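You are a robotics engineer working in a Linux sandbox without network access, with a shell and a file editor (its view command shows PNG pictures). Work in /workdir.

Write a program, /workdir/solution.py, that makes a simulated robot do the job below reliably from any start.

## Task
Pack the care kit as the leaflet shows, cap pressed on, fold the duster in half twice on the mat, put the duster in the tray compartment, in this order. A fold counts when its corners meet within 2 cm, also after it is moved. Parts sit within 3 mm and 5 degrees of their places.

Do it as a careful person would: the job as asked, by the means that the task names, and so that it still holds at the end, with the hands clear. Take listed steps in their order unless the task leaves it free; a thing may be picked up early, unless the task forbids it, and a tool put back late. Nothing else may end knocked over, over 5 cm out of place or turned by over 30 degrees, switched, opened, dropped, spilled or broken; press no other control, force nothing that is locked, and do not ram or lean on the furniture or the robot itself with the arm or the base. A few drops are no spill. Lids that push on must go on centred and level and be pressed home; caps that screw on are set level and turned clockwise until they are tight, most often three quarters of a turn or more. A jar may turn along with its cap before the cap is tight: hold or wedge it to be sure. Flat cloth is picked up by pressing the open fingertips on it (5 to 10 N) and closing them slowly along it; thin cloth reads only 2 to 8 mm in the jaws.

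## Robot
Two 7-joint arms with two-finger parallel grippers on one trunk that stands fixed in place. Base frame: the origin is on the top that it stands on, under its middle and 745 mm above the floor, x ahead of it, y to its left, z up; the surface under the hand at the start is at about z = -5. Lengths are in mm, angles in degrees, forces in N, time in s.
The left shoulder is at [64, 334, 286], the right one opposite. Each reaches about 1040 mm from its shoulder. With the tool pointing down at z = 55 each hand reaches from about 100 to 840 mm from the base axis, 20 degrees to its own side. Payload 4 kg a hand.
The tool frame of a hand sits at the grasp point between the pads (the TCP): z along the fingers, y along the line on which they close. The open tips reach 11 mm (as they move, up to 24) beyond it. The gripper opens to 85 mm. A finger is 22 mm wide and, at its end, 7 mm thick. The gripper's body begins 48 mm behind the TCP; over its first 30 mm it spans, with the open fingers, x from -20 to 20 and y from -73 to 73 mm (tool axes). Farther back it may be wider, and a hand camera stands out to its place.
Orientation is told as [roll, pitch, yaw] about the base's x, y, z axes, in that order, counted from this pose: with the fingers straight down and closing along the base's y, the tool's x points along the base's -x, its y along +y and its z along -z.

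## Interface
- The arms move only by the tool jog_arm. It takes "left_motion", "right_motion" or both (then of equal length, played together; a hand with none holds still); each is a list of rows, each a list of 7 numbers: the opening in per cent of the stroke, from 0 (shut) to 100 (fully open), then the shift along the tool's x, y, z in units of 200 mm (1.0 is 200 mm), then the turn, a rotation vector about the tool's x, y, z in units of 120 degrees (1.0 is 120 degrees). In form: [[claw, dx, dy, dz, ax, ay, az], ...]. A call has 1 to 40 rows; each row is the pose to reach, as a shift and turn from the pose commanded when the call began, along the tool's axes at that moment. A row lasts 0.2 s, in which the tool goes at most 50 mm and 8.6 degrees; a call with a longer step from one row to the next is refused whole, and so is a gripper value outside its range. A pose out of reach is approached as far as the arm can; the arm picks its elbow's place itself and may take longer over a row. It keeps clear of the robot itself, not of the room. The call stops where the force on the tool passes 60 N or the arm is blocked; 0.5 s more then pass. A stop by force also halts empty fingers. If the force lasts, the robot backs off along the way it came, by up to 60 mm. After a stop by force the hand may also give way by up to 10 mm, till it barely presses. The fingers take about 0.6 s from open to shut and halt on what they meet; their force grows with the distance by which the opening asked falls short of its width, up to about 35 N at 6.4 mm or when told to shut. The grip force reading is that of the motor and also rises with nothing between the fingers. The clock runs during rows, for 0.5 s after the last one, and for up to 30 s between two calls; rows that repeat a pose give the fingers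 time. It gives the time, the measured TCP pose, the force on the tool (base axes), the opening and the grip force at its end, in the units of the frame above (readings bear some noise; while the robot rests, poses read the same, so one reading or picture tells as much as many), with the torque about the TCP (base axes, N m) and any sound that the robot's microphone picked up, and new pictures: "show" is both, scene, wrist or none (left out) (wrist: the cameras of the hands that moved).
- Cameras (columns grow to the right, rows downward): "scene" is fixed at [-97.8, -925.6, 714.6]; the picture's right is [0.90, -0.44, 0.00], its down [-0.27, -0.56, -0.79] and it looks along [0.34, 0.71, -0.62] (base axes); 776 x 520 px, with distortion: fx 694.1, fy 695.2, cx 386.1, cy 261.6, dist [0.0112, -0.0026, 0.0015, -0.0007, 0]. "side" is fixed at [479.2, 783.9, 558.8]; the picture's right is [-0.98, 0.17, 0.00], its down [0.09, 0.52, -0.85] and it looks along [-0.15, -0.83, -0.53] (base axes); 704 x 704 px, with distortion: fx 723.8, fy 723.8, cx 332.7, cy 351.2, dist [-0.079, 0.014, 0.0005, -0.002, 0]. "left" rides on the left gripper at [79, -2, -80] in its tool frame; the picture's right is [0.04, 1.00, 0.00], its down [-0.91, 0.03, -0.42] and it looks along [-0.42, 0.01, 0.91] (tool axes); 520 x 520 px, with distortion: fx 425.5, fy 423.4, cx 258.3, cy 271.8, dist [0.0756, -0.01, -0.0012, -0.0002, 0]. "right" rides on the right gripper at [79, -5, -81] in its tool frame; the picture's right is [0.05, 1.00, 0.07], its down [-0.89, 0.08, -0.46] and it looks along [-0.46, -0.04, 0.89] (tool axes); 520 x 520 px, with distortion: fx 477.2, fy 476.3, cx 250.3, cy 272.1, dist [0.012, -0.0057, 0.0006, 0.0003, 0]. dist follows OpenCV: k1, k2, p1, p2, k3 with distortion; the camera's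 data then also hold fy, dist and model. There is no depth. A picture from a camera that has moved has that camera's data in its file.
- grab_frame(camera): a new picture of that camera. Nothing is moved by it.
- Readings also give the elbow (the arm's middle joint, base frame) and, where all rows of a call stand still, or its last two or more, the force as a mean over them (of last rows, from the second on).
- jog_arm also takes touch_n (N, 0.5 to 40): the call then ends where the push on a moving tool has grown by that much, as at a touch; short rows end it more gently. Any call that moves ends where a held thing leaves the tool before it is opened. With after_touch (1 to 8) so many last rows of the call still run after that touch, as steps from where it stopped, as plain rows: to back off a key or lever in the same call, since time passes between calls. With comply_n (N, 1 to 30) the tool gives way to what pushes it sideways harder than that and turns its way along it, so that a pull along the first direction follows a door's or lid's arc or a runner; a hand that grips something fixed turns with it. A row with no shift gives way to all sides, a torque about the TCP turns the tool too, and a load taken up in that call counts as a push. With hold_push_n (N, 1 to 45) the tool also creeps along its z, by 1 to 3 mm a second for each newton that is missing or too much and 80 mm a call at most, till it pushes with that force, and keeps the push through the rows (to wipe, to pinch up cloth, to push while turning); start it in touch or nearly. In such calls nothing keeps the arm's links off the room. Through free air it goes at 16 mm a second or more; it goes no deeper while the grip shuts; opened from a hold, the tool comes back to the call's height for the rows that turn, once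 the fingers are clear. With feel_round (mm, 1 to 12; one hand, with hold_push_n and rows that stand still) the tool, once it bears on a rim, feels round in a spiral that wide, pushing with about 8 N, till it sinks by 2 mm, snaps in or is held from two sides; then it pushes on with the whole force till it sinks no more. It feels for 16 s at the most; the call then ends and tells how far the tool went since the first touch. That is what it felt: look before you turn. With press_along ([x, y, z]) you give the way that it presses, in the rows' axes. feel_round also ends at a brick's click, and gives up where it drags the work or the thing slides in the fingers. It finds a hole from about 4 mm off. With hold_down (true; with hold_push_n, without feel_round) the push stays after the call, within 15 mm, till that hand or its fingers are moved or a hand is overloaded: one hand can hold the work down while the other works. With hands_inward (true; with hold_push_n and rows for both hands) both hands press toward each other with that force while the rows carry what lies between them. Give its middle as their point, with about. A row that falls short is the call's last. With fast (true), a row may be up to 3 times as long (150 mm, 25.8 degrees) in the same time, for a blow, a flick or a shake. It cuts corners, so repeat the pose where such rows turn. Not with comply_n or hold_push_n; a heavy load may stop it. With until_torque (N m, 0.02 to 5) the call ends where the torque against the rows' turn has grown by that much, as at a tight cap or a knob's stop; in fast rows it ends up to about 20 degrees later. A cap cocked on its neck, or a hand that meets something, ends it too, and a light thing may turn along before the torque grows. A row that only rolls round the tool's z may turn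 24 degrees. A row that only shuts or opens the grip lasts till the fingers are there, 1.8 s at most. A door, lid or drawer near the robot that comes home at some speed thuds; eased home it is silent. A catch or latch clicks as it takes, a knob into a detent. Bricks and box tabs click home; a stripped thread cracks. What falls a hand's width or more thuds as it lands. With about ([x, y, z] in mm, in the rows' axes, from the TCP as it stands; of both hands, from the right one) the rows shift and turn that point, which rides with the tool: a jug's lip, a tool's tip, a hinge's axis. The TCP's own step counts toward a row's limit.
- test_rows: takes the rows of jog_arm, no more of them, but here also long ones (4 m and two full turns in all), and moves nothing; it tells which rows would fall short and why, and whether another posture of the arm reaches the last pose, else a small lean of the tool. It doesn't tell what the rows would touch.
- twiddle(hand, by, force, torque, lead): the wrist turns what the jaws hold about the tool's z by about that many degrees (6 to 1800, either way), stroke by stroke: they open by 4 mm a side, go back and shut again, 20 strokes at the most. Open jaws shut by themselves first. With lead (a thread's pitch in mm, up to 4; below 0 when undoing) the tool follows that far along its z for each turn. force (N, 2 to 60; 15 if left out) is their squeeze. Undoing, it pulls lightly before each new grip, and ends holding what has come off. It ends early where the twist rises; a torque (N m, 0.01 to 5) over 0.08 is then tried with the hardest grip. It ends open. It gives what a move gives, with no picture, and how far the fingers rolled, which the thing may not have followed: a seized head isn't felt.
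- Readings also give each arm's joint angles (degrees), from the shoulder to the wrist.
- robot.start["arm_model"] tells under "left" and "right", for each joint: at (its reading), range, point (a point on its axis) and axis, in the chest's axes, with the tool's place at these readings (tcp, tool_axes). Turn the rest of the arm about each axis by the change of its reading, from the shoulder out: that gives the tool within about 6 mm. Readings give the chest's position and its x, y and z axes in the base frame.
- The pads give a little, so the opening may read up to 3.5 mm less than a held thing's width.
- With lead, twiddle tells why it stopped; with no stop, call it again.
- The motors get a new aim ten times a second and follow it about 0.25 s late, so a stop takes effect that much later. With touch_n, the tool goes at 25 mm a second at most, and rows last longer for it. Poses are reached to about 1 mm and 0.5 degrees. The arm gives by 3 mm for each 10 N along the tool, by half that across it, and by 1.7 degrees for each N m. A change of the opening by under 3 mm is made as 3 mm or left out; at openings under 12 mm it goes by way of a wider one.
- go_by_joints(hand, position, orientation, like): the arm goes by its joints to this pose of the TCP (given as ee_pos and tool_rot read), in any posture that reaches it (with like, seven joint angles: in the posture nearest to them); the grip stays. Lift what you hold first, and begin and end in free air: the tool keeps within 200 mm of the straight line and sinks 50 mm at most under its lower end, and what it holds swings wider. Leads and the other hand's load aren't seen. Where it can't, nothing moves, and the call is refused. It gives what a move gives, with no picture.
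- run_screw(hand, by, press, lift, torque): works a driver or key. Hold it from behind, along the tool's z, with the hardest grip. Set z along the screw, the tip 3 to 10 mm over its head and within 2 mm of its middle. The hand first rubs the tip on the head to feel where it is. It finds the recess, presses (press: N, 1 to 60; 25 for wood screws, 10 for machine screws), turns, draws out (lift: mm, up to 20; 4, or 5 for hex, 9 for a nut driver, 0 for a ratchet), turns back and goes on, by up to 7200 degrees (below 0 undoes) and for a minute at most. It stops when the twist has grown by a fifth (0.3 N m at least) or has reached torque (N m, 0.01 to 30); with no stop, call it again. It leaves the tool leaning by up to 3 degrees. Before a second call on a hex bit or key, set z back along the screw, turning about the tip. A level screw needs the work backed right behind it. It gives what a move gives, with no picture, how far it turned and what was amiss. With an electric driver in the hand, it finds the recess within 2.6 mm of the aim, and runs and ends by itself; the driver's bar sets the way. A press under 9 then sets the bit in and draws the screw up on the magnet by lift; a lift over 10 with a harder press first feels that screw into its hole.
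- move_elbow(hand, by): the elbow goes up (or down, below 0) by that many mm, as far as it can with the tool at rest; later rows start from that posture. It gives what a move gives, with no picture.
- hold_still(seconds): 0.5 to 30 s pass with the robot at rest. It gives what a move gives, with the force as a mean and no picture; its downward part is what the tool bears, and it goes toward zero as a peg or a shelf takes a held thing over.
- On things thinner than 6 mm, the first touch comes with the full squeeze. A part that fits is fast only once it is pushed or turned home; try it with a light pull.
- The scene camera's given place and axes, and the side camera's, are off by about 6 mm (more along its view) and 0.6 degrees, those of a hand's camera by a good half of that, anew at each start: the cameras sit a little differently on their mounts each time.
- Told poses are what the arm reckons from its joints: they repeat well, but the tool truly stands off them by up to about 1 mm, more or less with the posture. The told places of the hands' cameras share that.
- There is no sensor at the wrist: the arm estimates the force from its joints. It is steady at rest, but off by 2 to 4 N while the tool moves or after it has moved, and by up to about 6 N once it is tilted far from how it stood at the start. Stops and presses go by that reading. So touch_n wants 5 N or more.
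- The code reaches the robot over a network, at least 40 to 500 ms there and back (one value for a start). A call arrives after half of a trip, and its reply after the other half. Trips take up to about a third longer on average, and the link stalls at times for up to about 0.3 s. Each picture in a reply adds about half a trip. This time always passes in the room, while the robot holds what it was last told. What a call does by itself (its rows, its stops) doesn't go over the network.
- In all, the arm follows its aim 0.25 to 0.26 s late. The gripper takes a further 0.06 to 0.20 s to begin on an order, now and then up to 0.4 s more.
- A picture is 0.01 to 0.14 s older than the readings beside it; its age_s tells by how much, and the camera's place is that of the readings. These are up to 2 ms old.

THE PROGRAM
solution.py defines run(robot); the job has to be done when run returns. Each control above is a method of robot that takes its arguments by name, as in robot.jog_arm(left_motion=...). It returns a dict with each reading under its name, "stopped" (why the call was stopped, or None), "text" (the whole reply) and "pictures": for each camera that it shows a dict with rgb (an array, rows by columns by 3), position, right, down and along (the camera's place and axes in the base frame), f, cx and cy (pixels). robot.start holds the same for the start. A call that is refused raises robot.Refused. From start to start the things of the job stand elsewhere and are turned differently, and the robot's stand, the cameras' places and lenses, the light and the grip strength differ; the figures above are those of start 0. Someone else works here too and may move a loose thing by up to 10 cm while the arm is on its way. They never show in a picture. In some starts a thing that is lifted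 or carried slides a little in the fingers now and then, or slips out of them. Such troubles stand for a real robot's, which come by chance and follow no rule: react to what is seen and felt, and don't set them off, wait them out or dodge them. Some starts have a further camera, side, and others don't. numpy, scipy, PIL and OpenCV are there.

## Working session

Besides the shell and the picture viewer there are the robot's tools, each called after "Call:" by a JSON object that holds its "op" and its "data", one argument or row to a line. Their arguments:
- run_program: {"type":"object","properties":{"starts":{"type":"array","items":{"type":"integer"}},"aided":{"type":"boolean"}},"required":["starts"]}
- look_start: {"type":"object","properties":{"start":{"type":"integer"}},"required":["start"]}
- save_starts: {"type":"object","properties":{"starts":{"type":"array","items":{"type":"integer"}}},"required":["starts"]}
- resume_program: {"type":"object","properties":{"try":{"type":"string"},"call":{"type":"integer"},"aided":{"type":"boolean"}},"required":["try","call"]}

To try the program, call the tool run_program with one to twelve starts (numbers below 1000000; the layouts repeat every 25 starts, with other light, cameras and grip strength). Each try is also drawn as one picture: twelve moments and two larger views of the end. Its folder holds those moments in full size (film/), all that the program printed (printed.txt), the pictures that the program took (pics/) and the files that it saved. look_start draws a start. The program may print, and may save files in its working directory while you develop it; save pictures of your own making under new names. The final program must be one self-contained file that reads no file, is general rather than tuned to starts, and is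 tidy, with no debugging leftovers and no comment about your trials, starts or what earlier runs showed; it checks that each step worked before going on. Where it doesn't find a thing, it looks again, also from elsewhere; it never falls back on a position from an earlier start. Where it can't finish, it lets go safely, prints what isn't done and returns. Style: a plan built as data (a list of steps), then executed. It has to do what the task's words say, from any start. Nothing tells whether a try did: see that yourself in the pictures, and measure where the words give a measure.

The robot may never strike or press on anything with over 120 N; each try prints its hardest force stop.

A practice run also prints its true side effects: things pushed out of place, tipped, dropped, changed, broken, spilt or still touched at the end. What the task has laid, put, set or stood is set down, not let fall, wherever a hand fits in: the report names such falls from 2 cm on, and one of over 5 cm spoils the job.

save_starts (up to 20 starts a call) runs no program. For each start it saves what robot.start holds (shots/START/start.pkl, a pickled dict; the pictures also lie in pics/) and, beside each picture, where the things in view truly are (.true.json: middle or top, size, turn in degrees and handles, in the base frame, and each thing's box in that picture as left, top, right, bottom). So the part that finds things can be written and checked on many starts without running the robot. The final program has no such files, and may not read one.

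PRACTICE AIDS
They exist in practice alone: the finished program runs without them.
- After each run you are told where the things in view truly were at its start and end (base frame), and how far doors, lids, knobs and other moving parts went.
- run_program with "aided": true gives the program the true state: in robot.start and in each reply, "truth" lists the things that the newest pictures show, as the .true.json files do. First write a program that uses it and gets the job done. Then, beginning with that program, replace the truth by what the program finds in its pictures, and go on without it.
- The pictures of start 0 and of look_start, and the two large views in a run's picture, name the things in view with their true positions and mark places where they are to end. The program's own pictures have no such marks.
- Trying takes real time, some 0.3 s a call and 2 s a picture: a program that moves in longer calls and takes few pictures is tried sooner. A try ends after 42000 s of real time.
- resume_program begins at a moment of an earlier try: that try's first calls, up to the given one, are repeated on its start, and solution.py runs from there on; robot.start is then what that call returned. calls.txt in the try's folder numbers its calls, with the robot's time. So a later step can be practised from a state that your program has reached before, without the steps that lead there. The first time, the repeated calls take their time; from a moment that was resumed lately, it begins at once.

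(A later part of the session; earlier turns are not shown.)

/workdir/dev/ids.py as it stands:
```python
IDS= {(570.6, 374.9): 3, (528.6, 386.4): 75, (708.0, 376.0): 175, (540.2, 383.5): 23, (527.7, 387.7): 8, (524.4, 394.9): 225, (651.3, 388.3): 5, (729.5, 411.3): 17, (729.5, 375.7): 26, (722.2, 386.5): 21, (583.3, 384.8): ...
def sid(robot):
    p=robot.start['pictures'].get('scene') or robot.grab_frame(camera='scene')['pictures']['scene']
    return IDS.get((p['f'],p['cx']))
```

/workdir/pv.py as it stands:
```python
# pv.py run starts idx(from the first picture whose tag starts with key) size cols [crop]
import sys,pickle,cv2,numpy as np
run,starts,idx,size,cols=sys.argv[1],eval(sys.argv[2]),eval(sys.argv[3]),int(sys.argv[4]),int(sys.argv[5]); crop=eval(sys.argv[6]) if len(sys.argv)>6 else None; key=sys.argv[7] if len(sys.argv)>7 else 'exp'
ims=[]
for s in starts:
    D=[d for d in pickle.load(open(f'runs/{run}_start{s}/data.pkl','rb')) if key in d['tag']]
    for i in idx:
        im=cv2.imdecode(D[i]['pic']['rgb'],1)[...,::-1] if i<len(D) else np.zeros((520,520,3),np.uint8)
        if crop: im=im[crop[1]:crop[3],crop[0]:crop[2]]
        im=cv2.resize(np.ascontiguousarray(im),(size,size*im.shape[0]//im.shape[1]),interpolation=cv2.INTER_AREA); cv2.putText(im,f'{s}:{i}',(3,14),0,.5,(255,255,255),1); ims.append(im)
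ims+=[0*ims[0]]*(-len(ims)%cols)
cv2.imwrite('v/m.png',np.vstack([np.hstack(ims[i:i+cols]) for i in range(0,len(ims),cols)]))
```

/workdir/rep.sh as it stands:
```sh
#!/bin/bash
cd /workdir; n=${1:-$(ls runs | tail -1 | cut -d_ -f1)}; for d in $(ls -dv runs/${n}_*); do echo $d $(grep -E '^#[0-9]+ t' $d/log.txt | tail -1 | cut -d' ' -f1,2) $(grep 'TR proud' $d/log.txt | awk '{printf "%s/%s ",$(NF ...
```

```bash
cd /workdir && ./rep.sh; python3 pv.py 047 '(0,2,6,11)' '(9,11,12,14,16)' 300 5 None fold
```

```text
runs/047_start0 #80 t180.5
> V ('y0', 80)
> grip 2.0 2.0
> scan 90 [[68,-1],[73,0]] 86 [[64,-2],[69,-1]] 82 [[63,-10],[68,-8]] 78 [[61,-15],[64,-12]]
> strip [[-4,334,-25],[-4,68,-6],[3,65,-9],[-4,330,-26]]
> grip 2.0 le 25
> held 27 [[-2,-69],[11,-64],[15,-61],[2,-69]] top 22
> square 14 [[-2,-69],[11,-66],[11,-64],[2,-69]] top 17
> grip 4.0
> final 35 [[-28,-56],[5,-61],[7,-60],[-9,-63]] top 19
runs/047_start2 #54 t135.6
> V ('y0', 83) ('hang', 0)
> grip 2.0 2.0
> scan 90 [[68,-2],[72,0]] 86 [[65,-2],[68,-1]] 82 [[63,-11],[68,-10]] 78 [[61,-14],[64,-14]]
> strip [[-5,337,-25],[-3,68,0],[2,66,-2],[-5,335,-26]]
> grip 0.0 le 5
!! fold2: empty
!! Not done: fold2; stow
runs/047_start6 #53 t155.6
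> V ('y0', 86)
> grip 2.4 2.0
> scan 90 [[72,6],[75,7]] 86 [[67,-2],[70,0]] 82 [[63,-4],[67,-2]] 78 [[62,-12],[64,-7]]
> strip [[-4,341,-25],[-5,74,4],[-2,70,2],[-4,339,-26]]
> grip 0.0 le 25
!! fold2: empty
!! Not done: fold2; stow
runs/047_start11 #80 t192.9
> V ('y0', 88) ('hang', 0)
> grip 4.4 2.0
> scan 90 [[69,-1],[71,0]] 86 [[64,-3],[67,-1]] 82 [[61,-8],[66,-9]] 78 [[60,-12],[63,-12]]
> strip [[-4,341,-26],[-5,76,7],[3,73,6],[1,340,-27]]
> grip 1.2 le 25
> held  [[-1,-71],[140,-48],[155,-71],[1,-67]] top 19
> square  [[-1,-71],[140,-48],[155,-71],[1,-67]] top 19
> grip 0.0
> final 136 [[-280,-73],[-147,-43],[-151,-72],[-279,-69]] top 19
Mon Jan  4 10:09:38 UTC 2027
```

View /workdir/v/m.png

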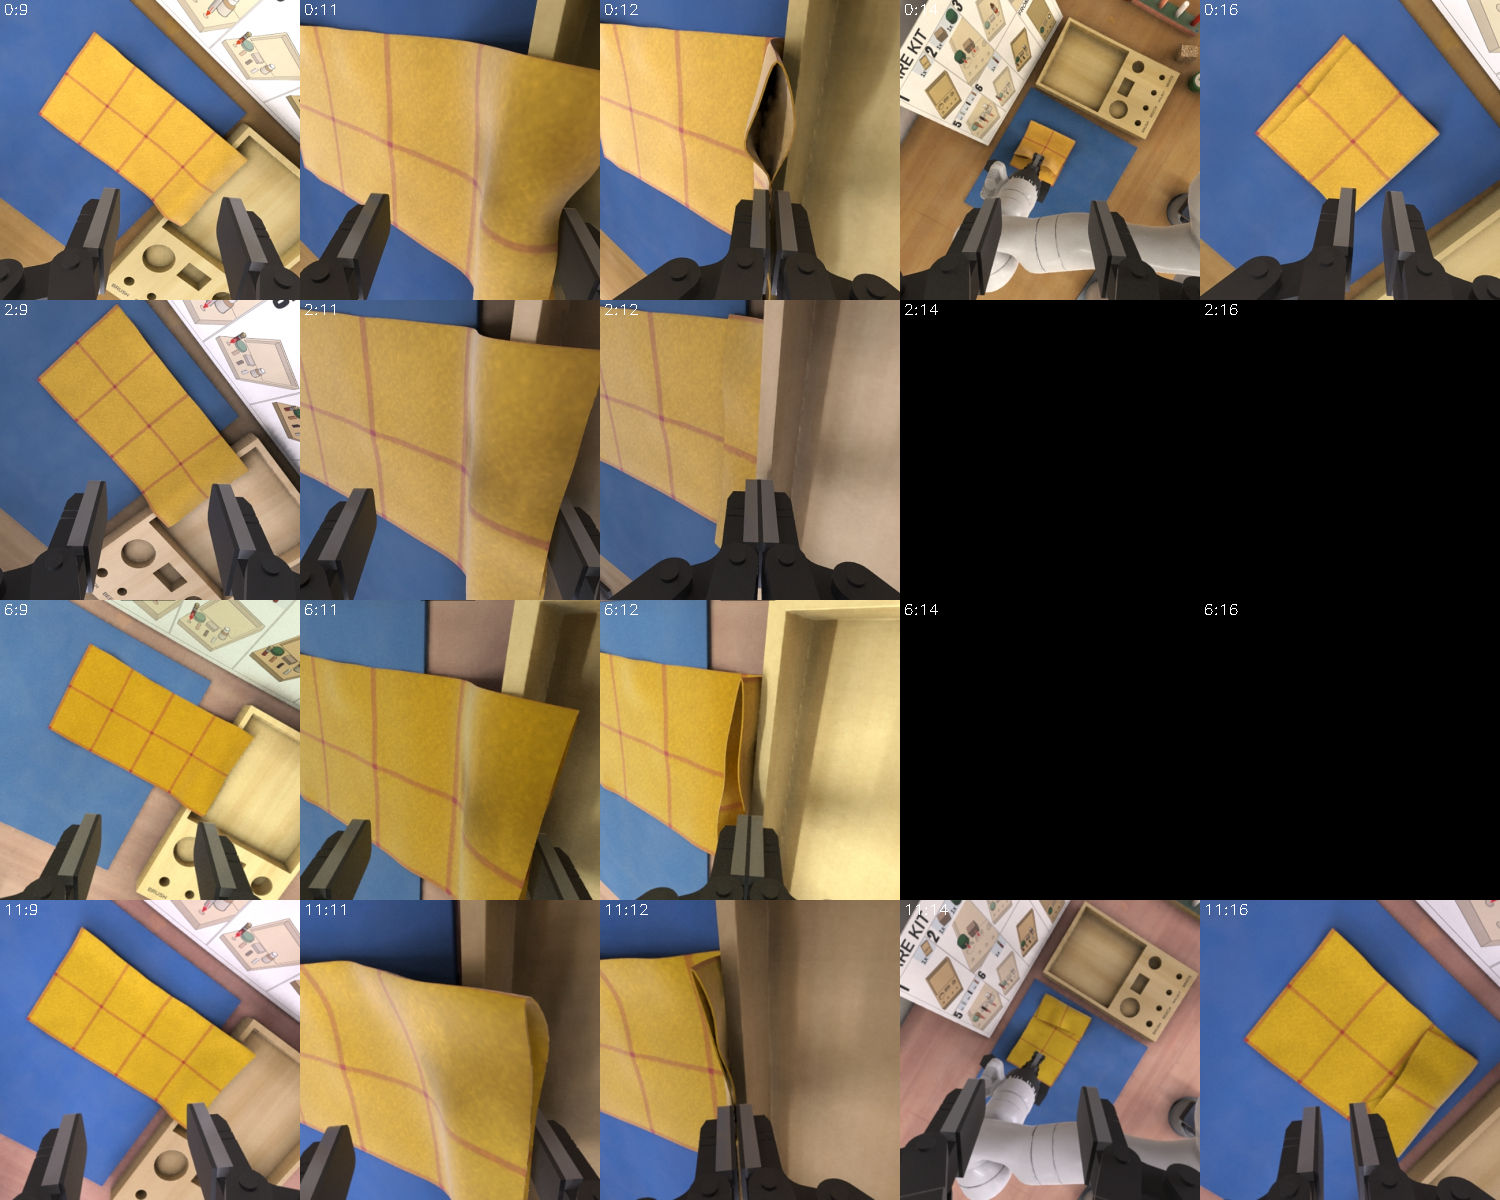

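```bash
cd /workdir && ls && wc -l src/*.py dev/*.py && cat dev/x.py && cat mx.sh rep.sh mk.sh
```

```text
cz.py
dev
dry.py
ds.py
ed.py
fake.py
lay.py
lg.sh
mk.sh
mkids.py
mont.py
mx.sh
old
pics
pv.py
rep.sh
rows.py
runs
seq.py
sh.py
shots
show.py
solution.py
src
start0
t12.py
t13.py
t14.py
t15.py
t16.py
t17.py
t17.txt
tr.py
truth_all.txt
tu.py
v
   143 src/a_base.py
   248 src/b_arm.py
   292 src/c_see.py
   122 src/d_things.py
   263 src/e_bench.py
   340 src/f_pack.py
    51 src/g_cloth.py
    26 src/h_fold.py
    36 src/z_plan.py
    36 dev/base0.py
   156 dev/base1.py
    10 dev/cx.py
    30 dev/hooks.py
    42 dev/hooks2.py
     4 dev/ids.py
    58 dev/pack1.py
    74 dev/run1.py
    91 dev/run2.py
    10 dev/tb.py
    64 dev/x.py
    29 dev/x_full.py
  2125 total
I_=lambda a:str(np.round(a).astype(int).tolist()).replace(' ','')
TC=lambda:np.array(TRUTH['duster']['own_corners'])
def cloth_bench(b,attempt=0):
    G_['B_']=b; truth_bench(b); b.packed=list(TN); G_['V']=dict(DEF,**VARS.get(sid(b.body.robot),{})); log('REP > V',*VARS.get(sid(b.body.robot),{}).items())
def say(name,frame,*arms):
    for a in arms: a.look()
    C=TC(); log('REP >',name,spread(C) if spread(C)<150 else '',I_(frame.into(C)[:,:2]),'top',round(TRUTH['duster']['top_z']-frame.at[2]))
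def pinch(H,line):
    body=H[0].arm.body; lead(H,[line+20*Z],55,step=30); lead(H,[line+4*Z],55,step=8,dwell=1)
    body.move({h.arm:[h.arm.aim] for h in H},dwell=7,hold_push_n=8); g=V['ease']
    for rows in (round((55-g)/4),2,2):
        if body.move({h.arm:[(h.arm.aim,g)] for h in H},rows=rows,dwell=1 if g else 3,hold_push_n=8): break
    if g: lead(H,[line+5*Z],g,rows=3,dwell=1); lead(H,[line+3*Z],0,rows=7,dwell=2)
    log('REP > grip',*[h.arm.gap for h in H])
def fold1(b,attempt):
    b.left.look(); C=TC(); du=upright(level(C.mean(0))+b.mat.at[2]*Z,b.mat.yaw+wrap(bearing(C[3]-C[0])-b.mat.yaw,90))
    hem=b.tray@upright([V['x0'],V['y0']+117,-27])
    P=((-62,172,0),(-56,152,0),(-22,128,0),(12,105,.1),(57,75,.4),(88,44,.7),(106,22,.9),(117,12,1))
    path=[leaning((hem+13.5*s*Z)@Pose(0*X,spin(-6.7*s*X)),x,z,V['l1']*(x+62)/179) for x,z,s in P]
    way=[du,du+172*Z,*path]; H=[best_hold(b.right,-113,way),best_hold(b.left,113,way)]
    reach(b,H,du,55); pinch(H,du); H=[Hold(h.arm,h.place*116/113,h.yaw) for h in H]
    lead(H,way[1:2],step=12); o=[]
    for y in (90,86,82,78):
        pp=[p+hem.axes@[0,y-V['y0'],0] for p in path]; lead(H,pp[:1],step=25,dwell=3); lead(H,pp[1:],step=12,dwell=12); b.right.look(); b.left.look()
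        C=b.tray.into(TC()); o+=[y,I_(C[np.argsort(C[:,1])[:2],1:])]; lead(H,[pp[3]+15*Z,pp[2]+45*Z],step=15)
    log('REP > scan',*o); lead(H,path[:1],step=25,dwell=3); lead(H,path[1:],step=12)
    e=path[-1]; lead(H,[e+hem.axes@[3,0,10]],45,rows=4); lead(H,[e+110*Z],45,step=25)
    park(b,b.left); b.look_at(b.right,hem.out(70*X),400,0,10); log('REP > strip',I_(b.tray.into(TC()))); b.cloth=hem
def watch(b,t,tools):
    a=b.left; B=b.blocks(a)+[Block(p,(-100,-75,-330),(100,75,20),30) for p in tools]
    for d,pitch,turn in product((450,520,600,700),(25,15,5,-5),(-20,-40,0,-60,20)):
        ax=hand_axes(bearing(t-a.shoulder)+180+turn,pitch); p=Pose(t-ax@a.mount.out(d*(Z-.08*Y)),ax)
        if a.slack(p)>2 and a.clearance([p],B)>45 and min(k.distance(a.links(a.joints_for(p))).min() for k in B[-7:])>70: return a.travel(p,b.blocks(a))
def lower(frame,x,z,lean,gap): return leaning(frame,x,z,lean)@upright(-gap/2*X)
def fold2(b,attempt):
    C=TC(); C=C[np.argsort(b.tray.into(C)[:,1])]; qr,ql=C[:2].mean(0),C[2:].mean(0)
    if 'DRY' in G_: qr,ql=b.cloth.out(-139*Y),b.cloth.out(139*Y)
    yaw=bearing(qr-ql); R=b.tray@upright([b.tray.into(qr)[0]+V['c'],96,0],-90); E=upright(level(ql)+b.mat.at[2]*Z,yaw)@upright(69*Y)
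    L=35; G=70; x0=E.into(R.at)[0]; x1=FLAP+V['d']; F=E@upright((V['c']-69)*Y)
    arc=lambda le:[leaning(F,x0+(x1-x0)*f,z,L-(L+le)*min(1,f*1.25)) for f,z in((.06,58),(.25,92),(.5,103),(.75,75),(.9,40),(1,12))]
    for le in range(V['le'],-20,-5):
        try: H=[best_hold(b.right,0,[lower(R,45,-16,L,G),*arc(le),arc(le)[-1]+E.axes@[-25,0,40]])]; break
        except Trouble: pass
    path=arc(le); reach(b,H,lower(R,45,0,L,G),G); watch(b,E.out(120*X),[H[0].tool(p) for p in path]+[H[0].tool(path[-1])+E.axes@[-30,0,150]])
    b.left.look(); lead(H,[lower(R,62,20,L,G),lower(R,62,-17,L,G)],G,step=20); lead(H,[lower(R,12,-17,L,G)],G,step=8,dwell=1); b.right.look()
    lead(H,[lower(R,x,z,L,G) for x,z in((9,-5),(8,4),(2,7))],G,step=5)
    gs=np.linspace(G,0,9)[1:]; lead(H,[lower(R,2,7,L,g) for g in gs],gs,dwell=3); b.right.look(); log('REP > grip',b.right.gap,'le',le)
    if b.right.gap<.5: raise Trouble('empty')
    lead(H,path[:3],step=12); b.left.look(); lead(H,path[3:5],step=12); b.left.look(); lead(H,path[5:],step=8,dwell=1); say('held',E,b.left)
    e=path[-1]; lead(H,[e+E.axes@[-7,0,3]],13,rows=3); lead(H,[e+E.axes@[-25,0,40]],13,step=8)
    b.look_at(b.right,E.out(70*X),300,0,10); say('square',E,b.left); b.cloth=E
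def stow(b,attempt):
    K=b.cloth@upright(V['k']*X); G=SCOOP_GAP; L=SCOOP_LEAN; F=b.tray@upright([70,-58,-24],-90)
    P=((-138,168),(-140,130),(-134,122),(-100,102),(-58,72),(-28,42),(-10,20),(0,10)) if V['hang'] else ((-190,90),(-70,85),(-28,50),(-10,22),(0,10))
    path=[leaning(F,x,z,V['l3']*max(0,1+x/140)) for x,z in P]; up=[leaning(K,-20,70),leaning(K,-10,165)][:1+V['hang']]
    H=[best_hold(b.right,0,[lower(K,38,4,L,G),*up,*path])]; reach(b,H,lower(K,38,4,L,G),G)
    lead(H,[lower(K,38,10,L,G)],G,step=20); lead(H,[lower(K,36,3.8,L,G),lower(K,6,3.8,L,G)],G,step=6)
    gs=np.linspace(G,0,11)[1:]; lead(H,[lower(K,6,7.8-4*g/G,L,g) for g in gs],gs,dwell=3); b.right.look(); log('REP > grip',b.right.gap)
    lead(H,up+path[:1],step=12,dwell=3); b.left.look(); lead(H,path[1:],step=12)
    e=path[-1]; lead(H,[e+F.axes@[6.5,0,3],e+F.axes@[12,0,50]],13,rows=4)
    b.look_at(b.right,F.out(-50*X),300,0,10); say('final',F@upright(-119*X))
PLAN=[Step(f.__name__,f,(),1) for f in(cloth_bench,fold1,fold2,stow)]
DEF=dict(ease=28,x0=0,y0=96,l1=10,c=69,d=2,le=25,k=117,hang=1,l3=25)
VARS={0:dict(y0=80),2:dict(y0=83,hang=0),6:dict(y0=86),11:dict(y0=88,hang=0)}
#!/bin/bash
cd /workdir; ./mk.sh src/[a-z]_*.py dev/hooks.py dev/hooks2.py dev/tb.py dev/ids.py dev/cx.py dev/x.py
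#!/bin/bash
cd /workdir; n=${1:-$(ls runs | tail -1 | cut -d_ -f1)}; for d in $(ls -dv runs/${n}_*); do echo $d $(grep -E '^#[0-9]+ t' $d/log.txt | tail -1 | cut -d' ' -f1,2) $(grep 'TR proud' $d/log.txt | awk '{printf "%s/%s ",$(NF-2),$(NF-1)}'); grep -E 'REP (!!|CRASH|>)|Error' $d/log.txt | cut -c5-${2:-170}; grep -E '^  File' $d/log.txt | tail -2; done; date
#!/bin/bash
# mk.sh files... : builds solution.py with the arm model embedded (for resumes)
cd /workdir; cat "$@" > solution.py
python3 - <<'F'
import pickle,sys; sys.path.insert(0,'/workdir')
from tu import *
open('/workdir/solution.py','a').write('AM=%r\n'%pickle.dumps(start(0)['arm_model']).hex())
F
```

```bash
cd /workdir && cat src/a_base.py src/b_arm.py
```

```text
"""Pack the care kit, fold the duster twice on the mat and lay it in the tray's compartment.

Lengths are in mm, angles in degrees and forces in N. The frames of the tray and of the mat have
x pointing away from the robot, y to its left and z up.
"""
from dataclasses import dataclass
from functools import cached_property, lru_cache, partial
from itertools import islice, permutations, product

import cv2
import numpy as np
from scipy.optimize import linear_sum_assignment
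from scipy.spatial.distance import cdist
from scipy.spatial.transform import Rotation
from scipy.stats import siegelslopes

X, Y, Z = np.eye(3)
FINGERS_DOWN = np.diag([-1.0, 1.0, -1.0])


class Trouble(Exception):
    """A step did not work out."""


# ---------------------------------------------------------------------------------------------
# Geometry
# ---------------------------------------------------------------------------------------------

def norm(vector):
    return np.linalg.norm(vector, axis=-1)


def unit(vector):
    return vector / np.maximum(norm(vector), 1e-9)[..., None]


def level(vector):
    return vector * [1, 1, 0]


def bearing(vector):
    return np.degrees(np.arctan2(vector[1], vector[0]))


def wrap(angle, period=360):
    return (angle + period / 2) % period - period / 2


def sin(angle):
    return np.sin(np.radians(angle))


def cos(angle):
    return np.cos(np.radians(angle))


def spin(rotation_vector):
    return cv2.Rodrigues(np.radians(np.asarray(rotation_vector, float)))[0]


def spin_of(axes):
    return Rotation.from_matrix(axes).as_rotvec(degrees=True)


def hand_axes(yaw, pitch=0.0):
    """Tool axes with the fingers down, tipped about their closing line (camera up if above 0)."""
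    return spin(yaw * Z) @ spin(pitch * Y) @ FINGERS_DOWN


@dataclass(frozen=True)
class Pose:
    """A frame: its origin and, as columns, its axes."""
    at: np.ndarray
    axes: np.ndarray

    def __matmul__(self, other):
        return Pose(self.out(other.at), self.axes @ other.axes)

    def __add__(self, shift):
        return Pose(self.at + shift, self.axes)

    def out(self, points):
        return np.asarray(points, float) @ self.axes.T + self.at

    def into(self, points):
        return (points - self.at) @ self.axes

    def inverse(self):
        return Pose(-self.at @ self.axes, self.axes.T)

    def turned(self, rotation_vector):
        return Pose(self.at, spin(rotation_vector) @ self.axes)

    def toward(self, other, share):
        return Pose(self.at + share * (other.at - self.at),
                    self.axes @ spin(share * spin_of(self.axes.T @ other.axes)))

    @property
    def yaw(self):
        return bearing(self.axes[:, 0])


def upright(at, yaw=0.0):
    return Pose(np.asarray(at, float), spin(yaw * Z))


@dataclass(frozen=True)
class Block:
    """A box that the hands keep clear of; its edges along z are rounded."""
    pose: Pose
    low: tuple
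    high: tuple
    rounding: float = 0.0

    @cached_property
    def top(self):
        return self.pose.out(list(product(*zip(self.low, self.high))))[:, 2].max()

    def distance(self, points):
        local = self.pose.into(points)
        beyond = np.maximum(self.low - local, local - self.high)
        across = beyond[..., :2] + self.rounding
        side = norm(np.maximum(across, 0)) + np.minimum(across.max(-1), 0) - self.rounding
        end = beyond[..., 2]
        return np.hypot(np.maximum(side, 0), np.maximum(end, 0)) + np.minimum(np.maximum(side, end), 0)


def pillar(at, radius, bottom, top):
    return Block(upright(level(at)), (-radius, -radius, bottom), (radius, radius, top), radius)


def box_skin(low, high, spacing):
    """Points on the faces of a box."""
    ticks = [np.linspace(a, b, int(np.ceil((b - a) / spacing)) + 1) for a, b in zip(low, high)]
    grid = np.stack(np.meshgrid(*ticks), -1).reshape(-1, 3)
    return grid[(np.isclose(grid, low) | np.isclose(grid, high)).any(1)]


def ring(radius, height, count):
    angles = (np.arange(count) + 0.5) * 360 / count
    return np.c_[radius * cos(angles), radius * sin(angles), np.full(count, height)]


# ---------------------------------------------------------------------------------------------
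# The arms
# ---------------------------------------------------------------------------------------------

STROKE = 85.0
PAD_HALF_WIDTH = 11.0
LINK_RADIUS = 46.0


def tip_reach(gap):
    """How far the fingertips stand beyond the TCP; they swing on a linkage."""
    return np.sqrt(57.1 ** 2 - (gap / 2 - 5) ** 2) - 32.6


def finger_boxes(gap):
    """Pad, back and knuckle of both fingers, each as its low and high corner in the tool frame."""
    inner, tip = gap / 2, tip_reach(gap)
    boxes = [((-11, inner, tip - 40), (11, inner + 7.5, tip)),
             ((-11, inner + 7, tip - 40), (11, inner + 14, tip - 6)),
             ((-16, inner, tip - 70), (16, inner + 31, tip - 39))]
    return boxes + [((a[0], -b[1], a[2]), (b[0], -a[1], b[2])) for a, b in boxes]


@lru_cache(None)
def hand_skin(gap):
    """Points on the fingers, linkage, palm, counterweight, cameras and wrist, in the tool frame."""
    linkage = 64 + gap / 8
    boxes = [((-10, -linkage, -90), (10, linkage, -50)), ((-20, -42, -100), (20, 42, -48)),
             ((-55, -16, -119), (-30, 16, -82)), ((63, -13, -115), (97, 13, -83)),
             ((35, -46, -165), (80, 46, -142))]
    return np.vstack([box_skin(*box, 8) for box in finger_boxes(gap)]
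                     + [box_skin(*box, 16) for box in boxes]
                     + [ring(39 if z > -260 else 55, z, 14) for z in range(-100, -350, -20)])


class Arm:
    """One arm: its readings, and its kinematics with the elbow straight above the reach."""

    def __init__(self, body, name):
        self.body, self.name = body, name
        model = body.reply["arm_model"][name]
        points = np.array(model["point"]) + body.reply["chest position"]
        self.shoulder = level(points[0]) + points[1, 2] * Z
        self.upper, self.fore = norm(points[3] - points[1]), norm(points[5] - points[3])
        self.hand = norm(np.subtract(model["tcp"], model["point"][5]))
        self.sense = np.sign(model["axis"][0][2])
        self.limits = np.array(model["range"])
        self.aim = self.pose
        self.aim_gap = min(self.gap, STROKE)
        self.load = np.empty((0, 3))
        self.camera_error = upright(np.zeros(3))
        self.mount = self.pose.inverse() @ self.look().camera

    def reading(self, key):
        return np.array(self.body.reply[f"{self.name}_{key}"], float)

    @property
    def pose(self):
        turn = Rotation.from_euler("xyz", self.reading("tool_rot"), degrees=True)
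        return Pose(self.reading("ee_pos"), turn.as_matrix() @ FINGERS_DOWN)

    @property
    def gap(self):
        return float(self.reading("finger_gap"))

    def joints_for(self, pose):
        wrist = pose.at - self.hand * pose.axes[:, 2] - self.shoulder
        stretch = (wrist @ wrist - self.upper ** 2 - self.fore ** 2) / (2 * self.upper * self.fore)
        elbow = np.degrees(np.arccos(np.clip(stretch, -1, 1)))
        lift = bearing([wrist[2], norm(wrist[:2])]) - bearing(
            [self.upper + self.fore * cos(elbow), self.fore * sin(elbow)])
        rest = (spin(bearing(wrist) * Z) @ spin((lift + elbow) * Y)).T @ pose.axes * [-1, -1, 1]
        twist = wrap(bearing(rest[:, 2]), 180)
        rest = spin(-twist * Z) @ rest
        bend, roll = bearing([rest[2, 2], rest[0, 2]]), bearing([rest[1, 1], rest[1, 0]])
        return np.array([self.sense * bearing(wrist), lift, 0, elbow,
                         -self.sense * twist, bend, -self.sense * roll])

    def pose_for(self, joints):
        twists = joints[::2] * self.sense * [1, -1, -1, -1]
        at, axes = self.shoulder, np.eye(3)
        for twist, bend, length in zip(twists, joints[1::2], (self.upper, self.fore, self.hand)):
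            axes = axes @ spin(twist * Z) @ spin(bend * Y)
            at = at + length * axes[:, 2]
        return Pose(at, axes @ spin(twists[3] * Z) * [-1, -1, 1])

    def links(self, joints):
        """Points along the middle of the upper arm and the forearm."""
        upper, fore = (spin(self.sense * joints[0] * Z) @ spin(bend * Y) @ Z for bend in np.cumsum(joints[[1, 3]]))
        shares = np.linspace(0, 1, 10)[1:, None]
        return self.shoulder + np.vstack([shares * self.upper * upper, self.upper * upper + shares * self.fore * fore])

    def slack(self, pose):
        """Degrees left to the nearest joint limit; a nearly straight elbow counts as one."""
        joints = self.joints_for(pose)
        return min((joints - self.limits[:, 0]).min(), (self.limits[:, 1] - joints).min(),
                   (joints[3] - 14) / 2)

    def move(self, *waypoints, **options):
        return self.body.move({self: waypoints}, **options)

    def set_gap(self, gap, rows=2):
        self.move((self.aim, gap), rows=rows, dwell=1)

    def settle(self, pose):
        """Go to a pose nearby and take out what the joints' friction leaves over."""
        for _ in range(4):
            self.aim = self.pose
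            self.move(pose, step=20, dwell=1)
            self.check()
            if norm(self.pose.at - pose.at) < 0.3:
                break

    def swing(self, pose):
        """Go to a pose by the joints, in the planned posture."""
        angles = Rotation.from_matrix(pose.axes @ FINGERS_DOWN).as_euler("xyz", degrees=True)
        reply = self.body.call("go_by_joints", hand=self.name, position=pose.at.tolist(),
                               orientation=angles.tolist(), like=self.joints_for(pose).tolist())
        self.aim = self.pose if reply["stopped"] else pose
        self.check()

    def check(self):
        if self.body.reply["stopped"]:
            raise Trouble(f"the {self.name} arm was stopped: {self.body.reply['stopped']}")

    def clearance(self, poses, blocks, gap=None, load=None):
        """The least distance from the hand and its load, at these poses, to the blocks."""
        skin = np.vstack([hand_skin(round(self.aim_gap if gap is None else gap)),
                          self.load if load is None else load])
        points = np.vstack([pose.out(skin) for pose in poses])
        coarse = points[::12]
        near = [block for block in blocks if block.distance(coarse).min() < 90]
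        return min([block.distance(points).min() for block in near], default=50.0)

    def raised(self, pose, height, radius, straight):
        """The pose moved up to a height and out from the arm's column, where it is short of them."""
        outward = level(pose.at - self.shoulder)
        return Pose(pose.at + max(0, height - pose.at[2]) * Z + max(0, radius - norm(outward)) * unit(outward),
                    hand_axes(bearing(pose.axes[:, 1]) - 90) if straight else pose.axes)

    def sweep(self, start, end):
        """The tool's poses while the joints go evenly from one set of angles to another."""
        count = int(np.abs((end - start) * [3, 3, 2, 3, 1, 2, 0.8]).max() / 6) + 3
        return [self.pose_for(joints) for joints in np.linspace(start, end, count)]

    def route(self, goal, blocks):
        """The lowest chain of joint moves to the goal that stays clear of the blocks."""
        start, here = self.pose, self.reading("joint angles")
        wanted = min(20, self.clearance([start, goal], blocks) - 2)
        floor = min(start.at[2], goal.at[2])
        routes = []
        for straight, rise, radius in product((False, True), (0, 40, 80, 130, 200, 280), (0, 180, 320)):
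            first, last = (self.raised(pose, floor + rise, radius, straight) for pose in (start, goal))
            routes.append([first, last])
        for rise in (0, 80, 160):
            first, last = (self.raised(pose, floor + rise, 0, False) for pose in (start, goal))
            for a, b in permutations(map(self.joints_for, (first, last))):
                routes.append([first, self.pose_for(np.r_[a[0], b[1:]]), last])
        best, widest = None, min(3, wanted)
        for vias in routes:
            route = [via for via in vias if min(norm(via.at - start.at), norm(via.at - goal.at)) > 5] + [goal]
            if any(self.slack(via) < 0 for via in route[:-1]):
                continue
            stops = [here] + [self.joints_for(pose) for pose in route]
            room = self.clearance([pose for a, b in zip(stops, stops[1:]) for pose in self.sweep(a, b)], blocks)
            if room >= wanted:
                return route
            if room > widest:
                best, widest = route, room
        if best is None:
            raise Trouble(f"the {self.name} arm has no clear way")
        return best

    def travel(self, goal, blocks):
        """Go to a pose by a clear way; a load is carried slowly."""
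        for pose in self.route(goal, blocks):
            if len(self.load):
                if self.move(*self.sweep(self.joints_for(self.aim), self.joints_for(pose))[1:], step=22):
                    continue
                self.check()
            self.swing(pose)

    def look(self):
        return View(self, self.body.robot.grab_frame(camera=self.name)["pictures"][self.name])

    def blocks(self):
        """Its hand, cameras and links, for the other arm to keep clear of."""
        return [Block(self.pose, (-45, -75, -330), (45, 75, -45), 30), Block(self.pose, (-16, -60, -45), (16, 60, 25)),
                Block(self.pose, (-55, -46, -165), (97, 46, -83)),
                *(pillar(point, LINK_RADIUS, point[2] - LINK_RADIUS, point[2] + LINK_RADIUS)
                  for point in self.links(self.joints_for(self.pose))[1::2])]


class Body:
    """The robot: both arms, their cameras and the latest readings."""

    def __init__(self, robot):
        self.robot, self.reply = robot, robot.start
        self.left, self.right = Arm(self, "left"), Arm(self, "right")

    def call(self, control, **arguments):
        try:
            self.reply = getattr(self.robot, control)(**arguments)
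        except self.robot.Refused as refusal:
            raise Trouble(f"{control} was refused: {refusal}") from None
        return self.reply

    def move(self, paths, step=40.0, rows=1, dwell=0, **options):
        """Lead hands together along straight lines through waypoints: poses or (pose, gap) pairs.

        Each leg takes at least so many rows, of at most one step each. Tells whether all were run.
        """
        tracks = {arm: [(arm.aim, arm.aim_gap)] for arm in paths}
        for ends in zip(*paths.values()):
            legs = [(track, *track[-1], *(end if isinstance(end, tuple) else (end, track[-1][1])))
                    for track, end in zip(tracks.values(), ends)]
            count = int(np.ceil(max(max(rows, norm(b.at - a.at) / step, norm(spin_of(a.axes.T @ b.axes)) / 8)
                                    for _, a, _, b, _ in legs)))
            for track, a, gap_a, b, gap_b in legs:
                track += [(a.toward(b, share), gap_a + share * (gap_b - gap_a))
                          for share in np.arange(1, count + 1) / count]
        tracks = {arm: track[1:] + track[-1:] * dwell for arm, track in tracks.items()}
        for first in range(0, max(map(len, tracks.values())), 40):
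            motions = {}
            for arm, track in tracks.items():
                batch, back = track[first:first + 40], arm.aim.inverse()
                motions[f"{arm.name}_motion"] = [
                    np.r_[np.clip(100 * gap / STROKE, 0, 100), (back @ pose).at / 200,
                          spin_of((back @ pose).axes) / 120].tolist() for pose, gap in batch]
                arm.aim, arm.aim_gap = batch[-1]
            reply = self.call("jog_arm", **motions, **options)
            cut_short = bool(reply["stopped"]) or "out of reach" in reply["text"]
            if cut_short or "hold_push_n" in options:
                for arm in paths:
                    arm.aim = arm.pose
            if cut_short:
                return False
        return True

    def blocks(self, table):
        """The robot's own columns, foot plates, shoulders and middle post."""
        blocks = [pillar(np.zeros(3), 47, table, 400), Block(upright(np.zeros(3)), (-80, -25, 60), (80, 25, 135))]
        for arm in (self.left, self.right):
            blocks += [pillar(arm.shoulder, 48, table, 330), pillar(arm.shoulder, 75, 190, 335),
                       Block(upright(level(arm.shoulder)), (-56, -56, table), (56, 56, 1))]
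        return blocks
```

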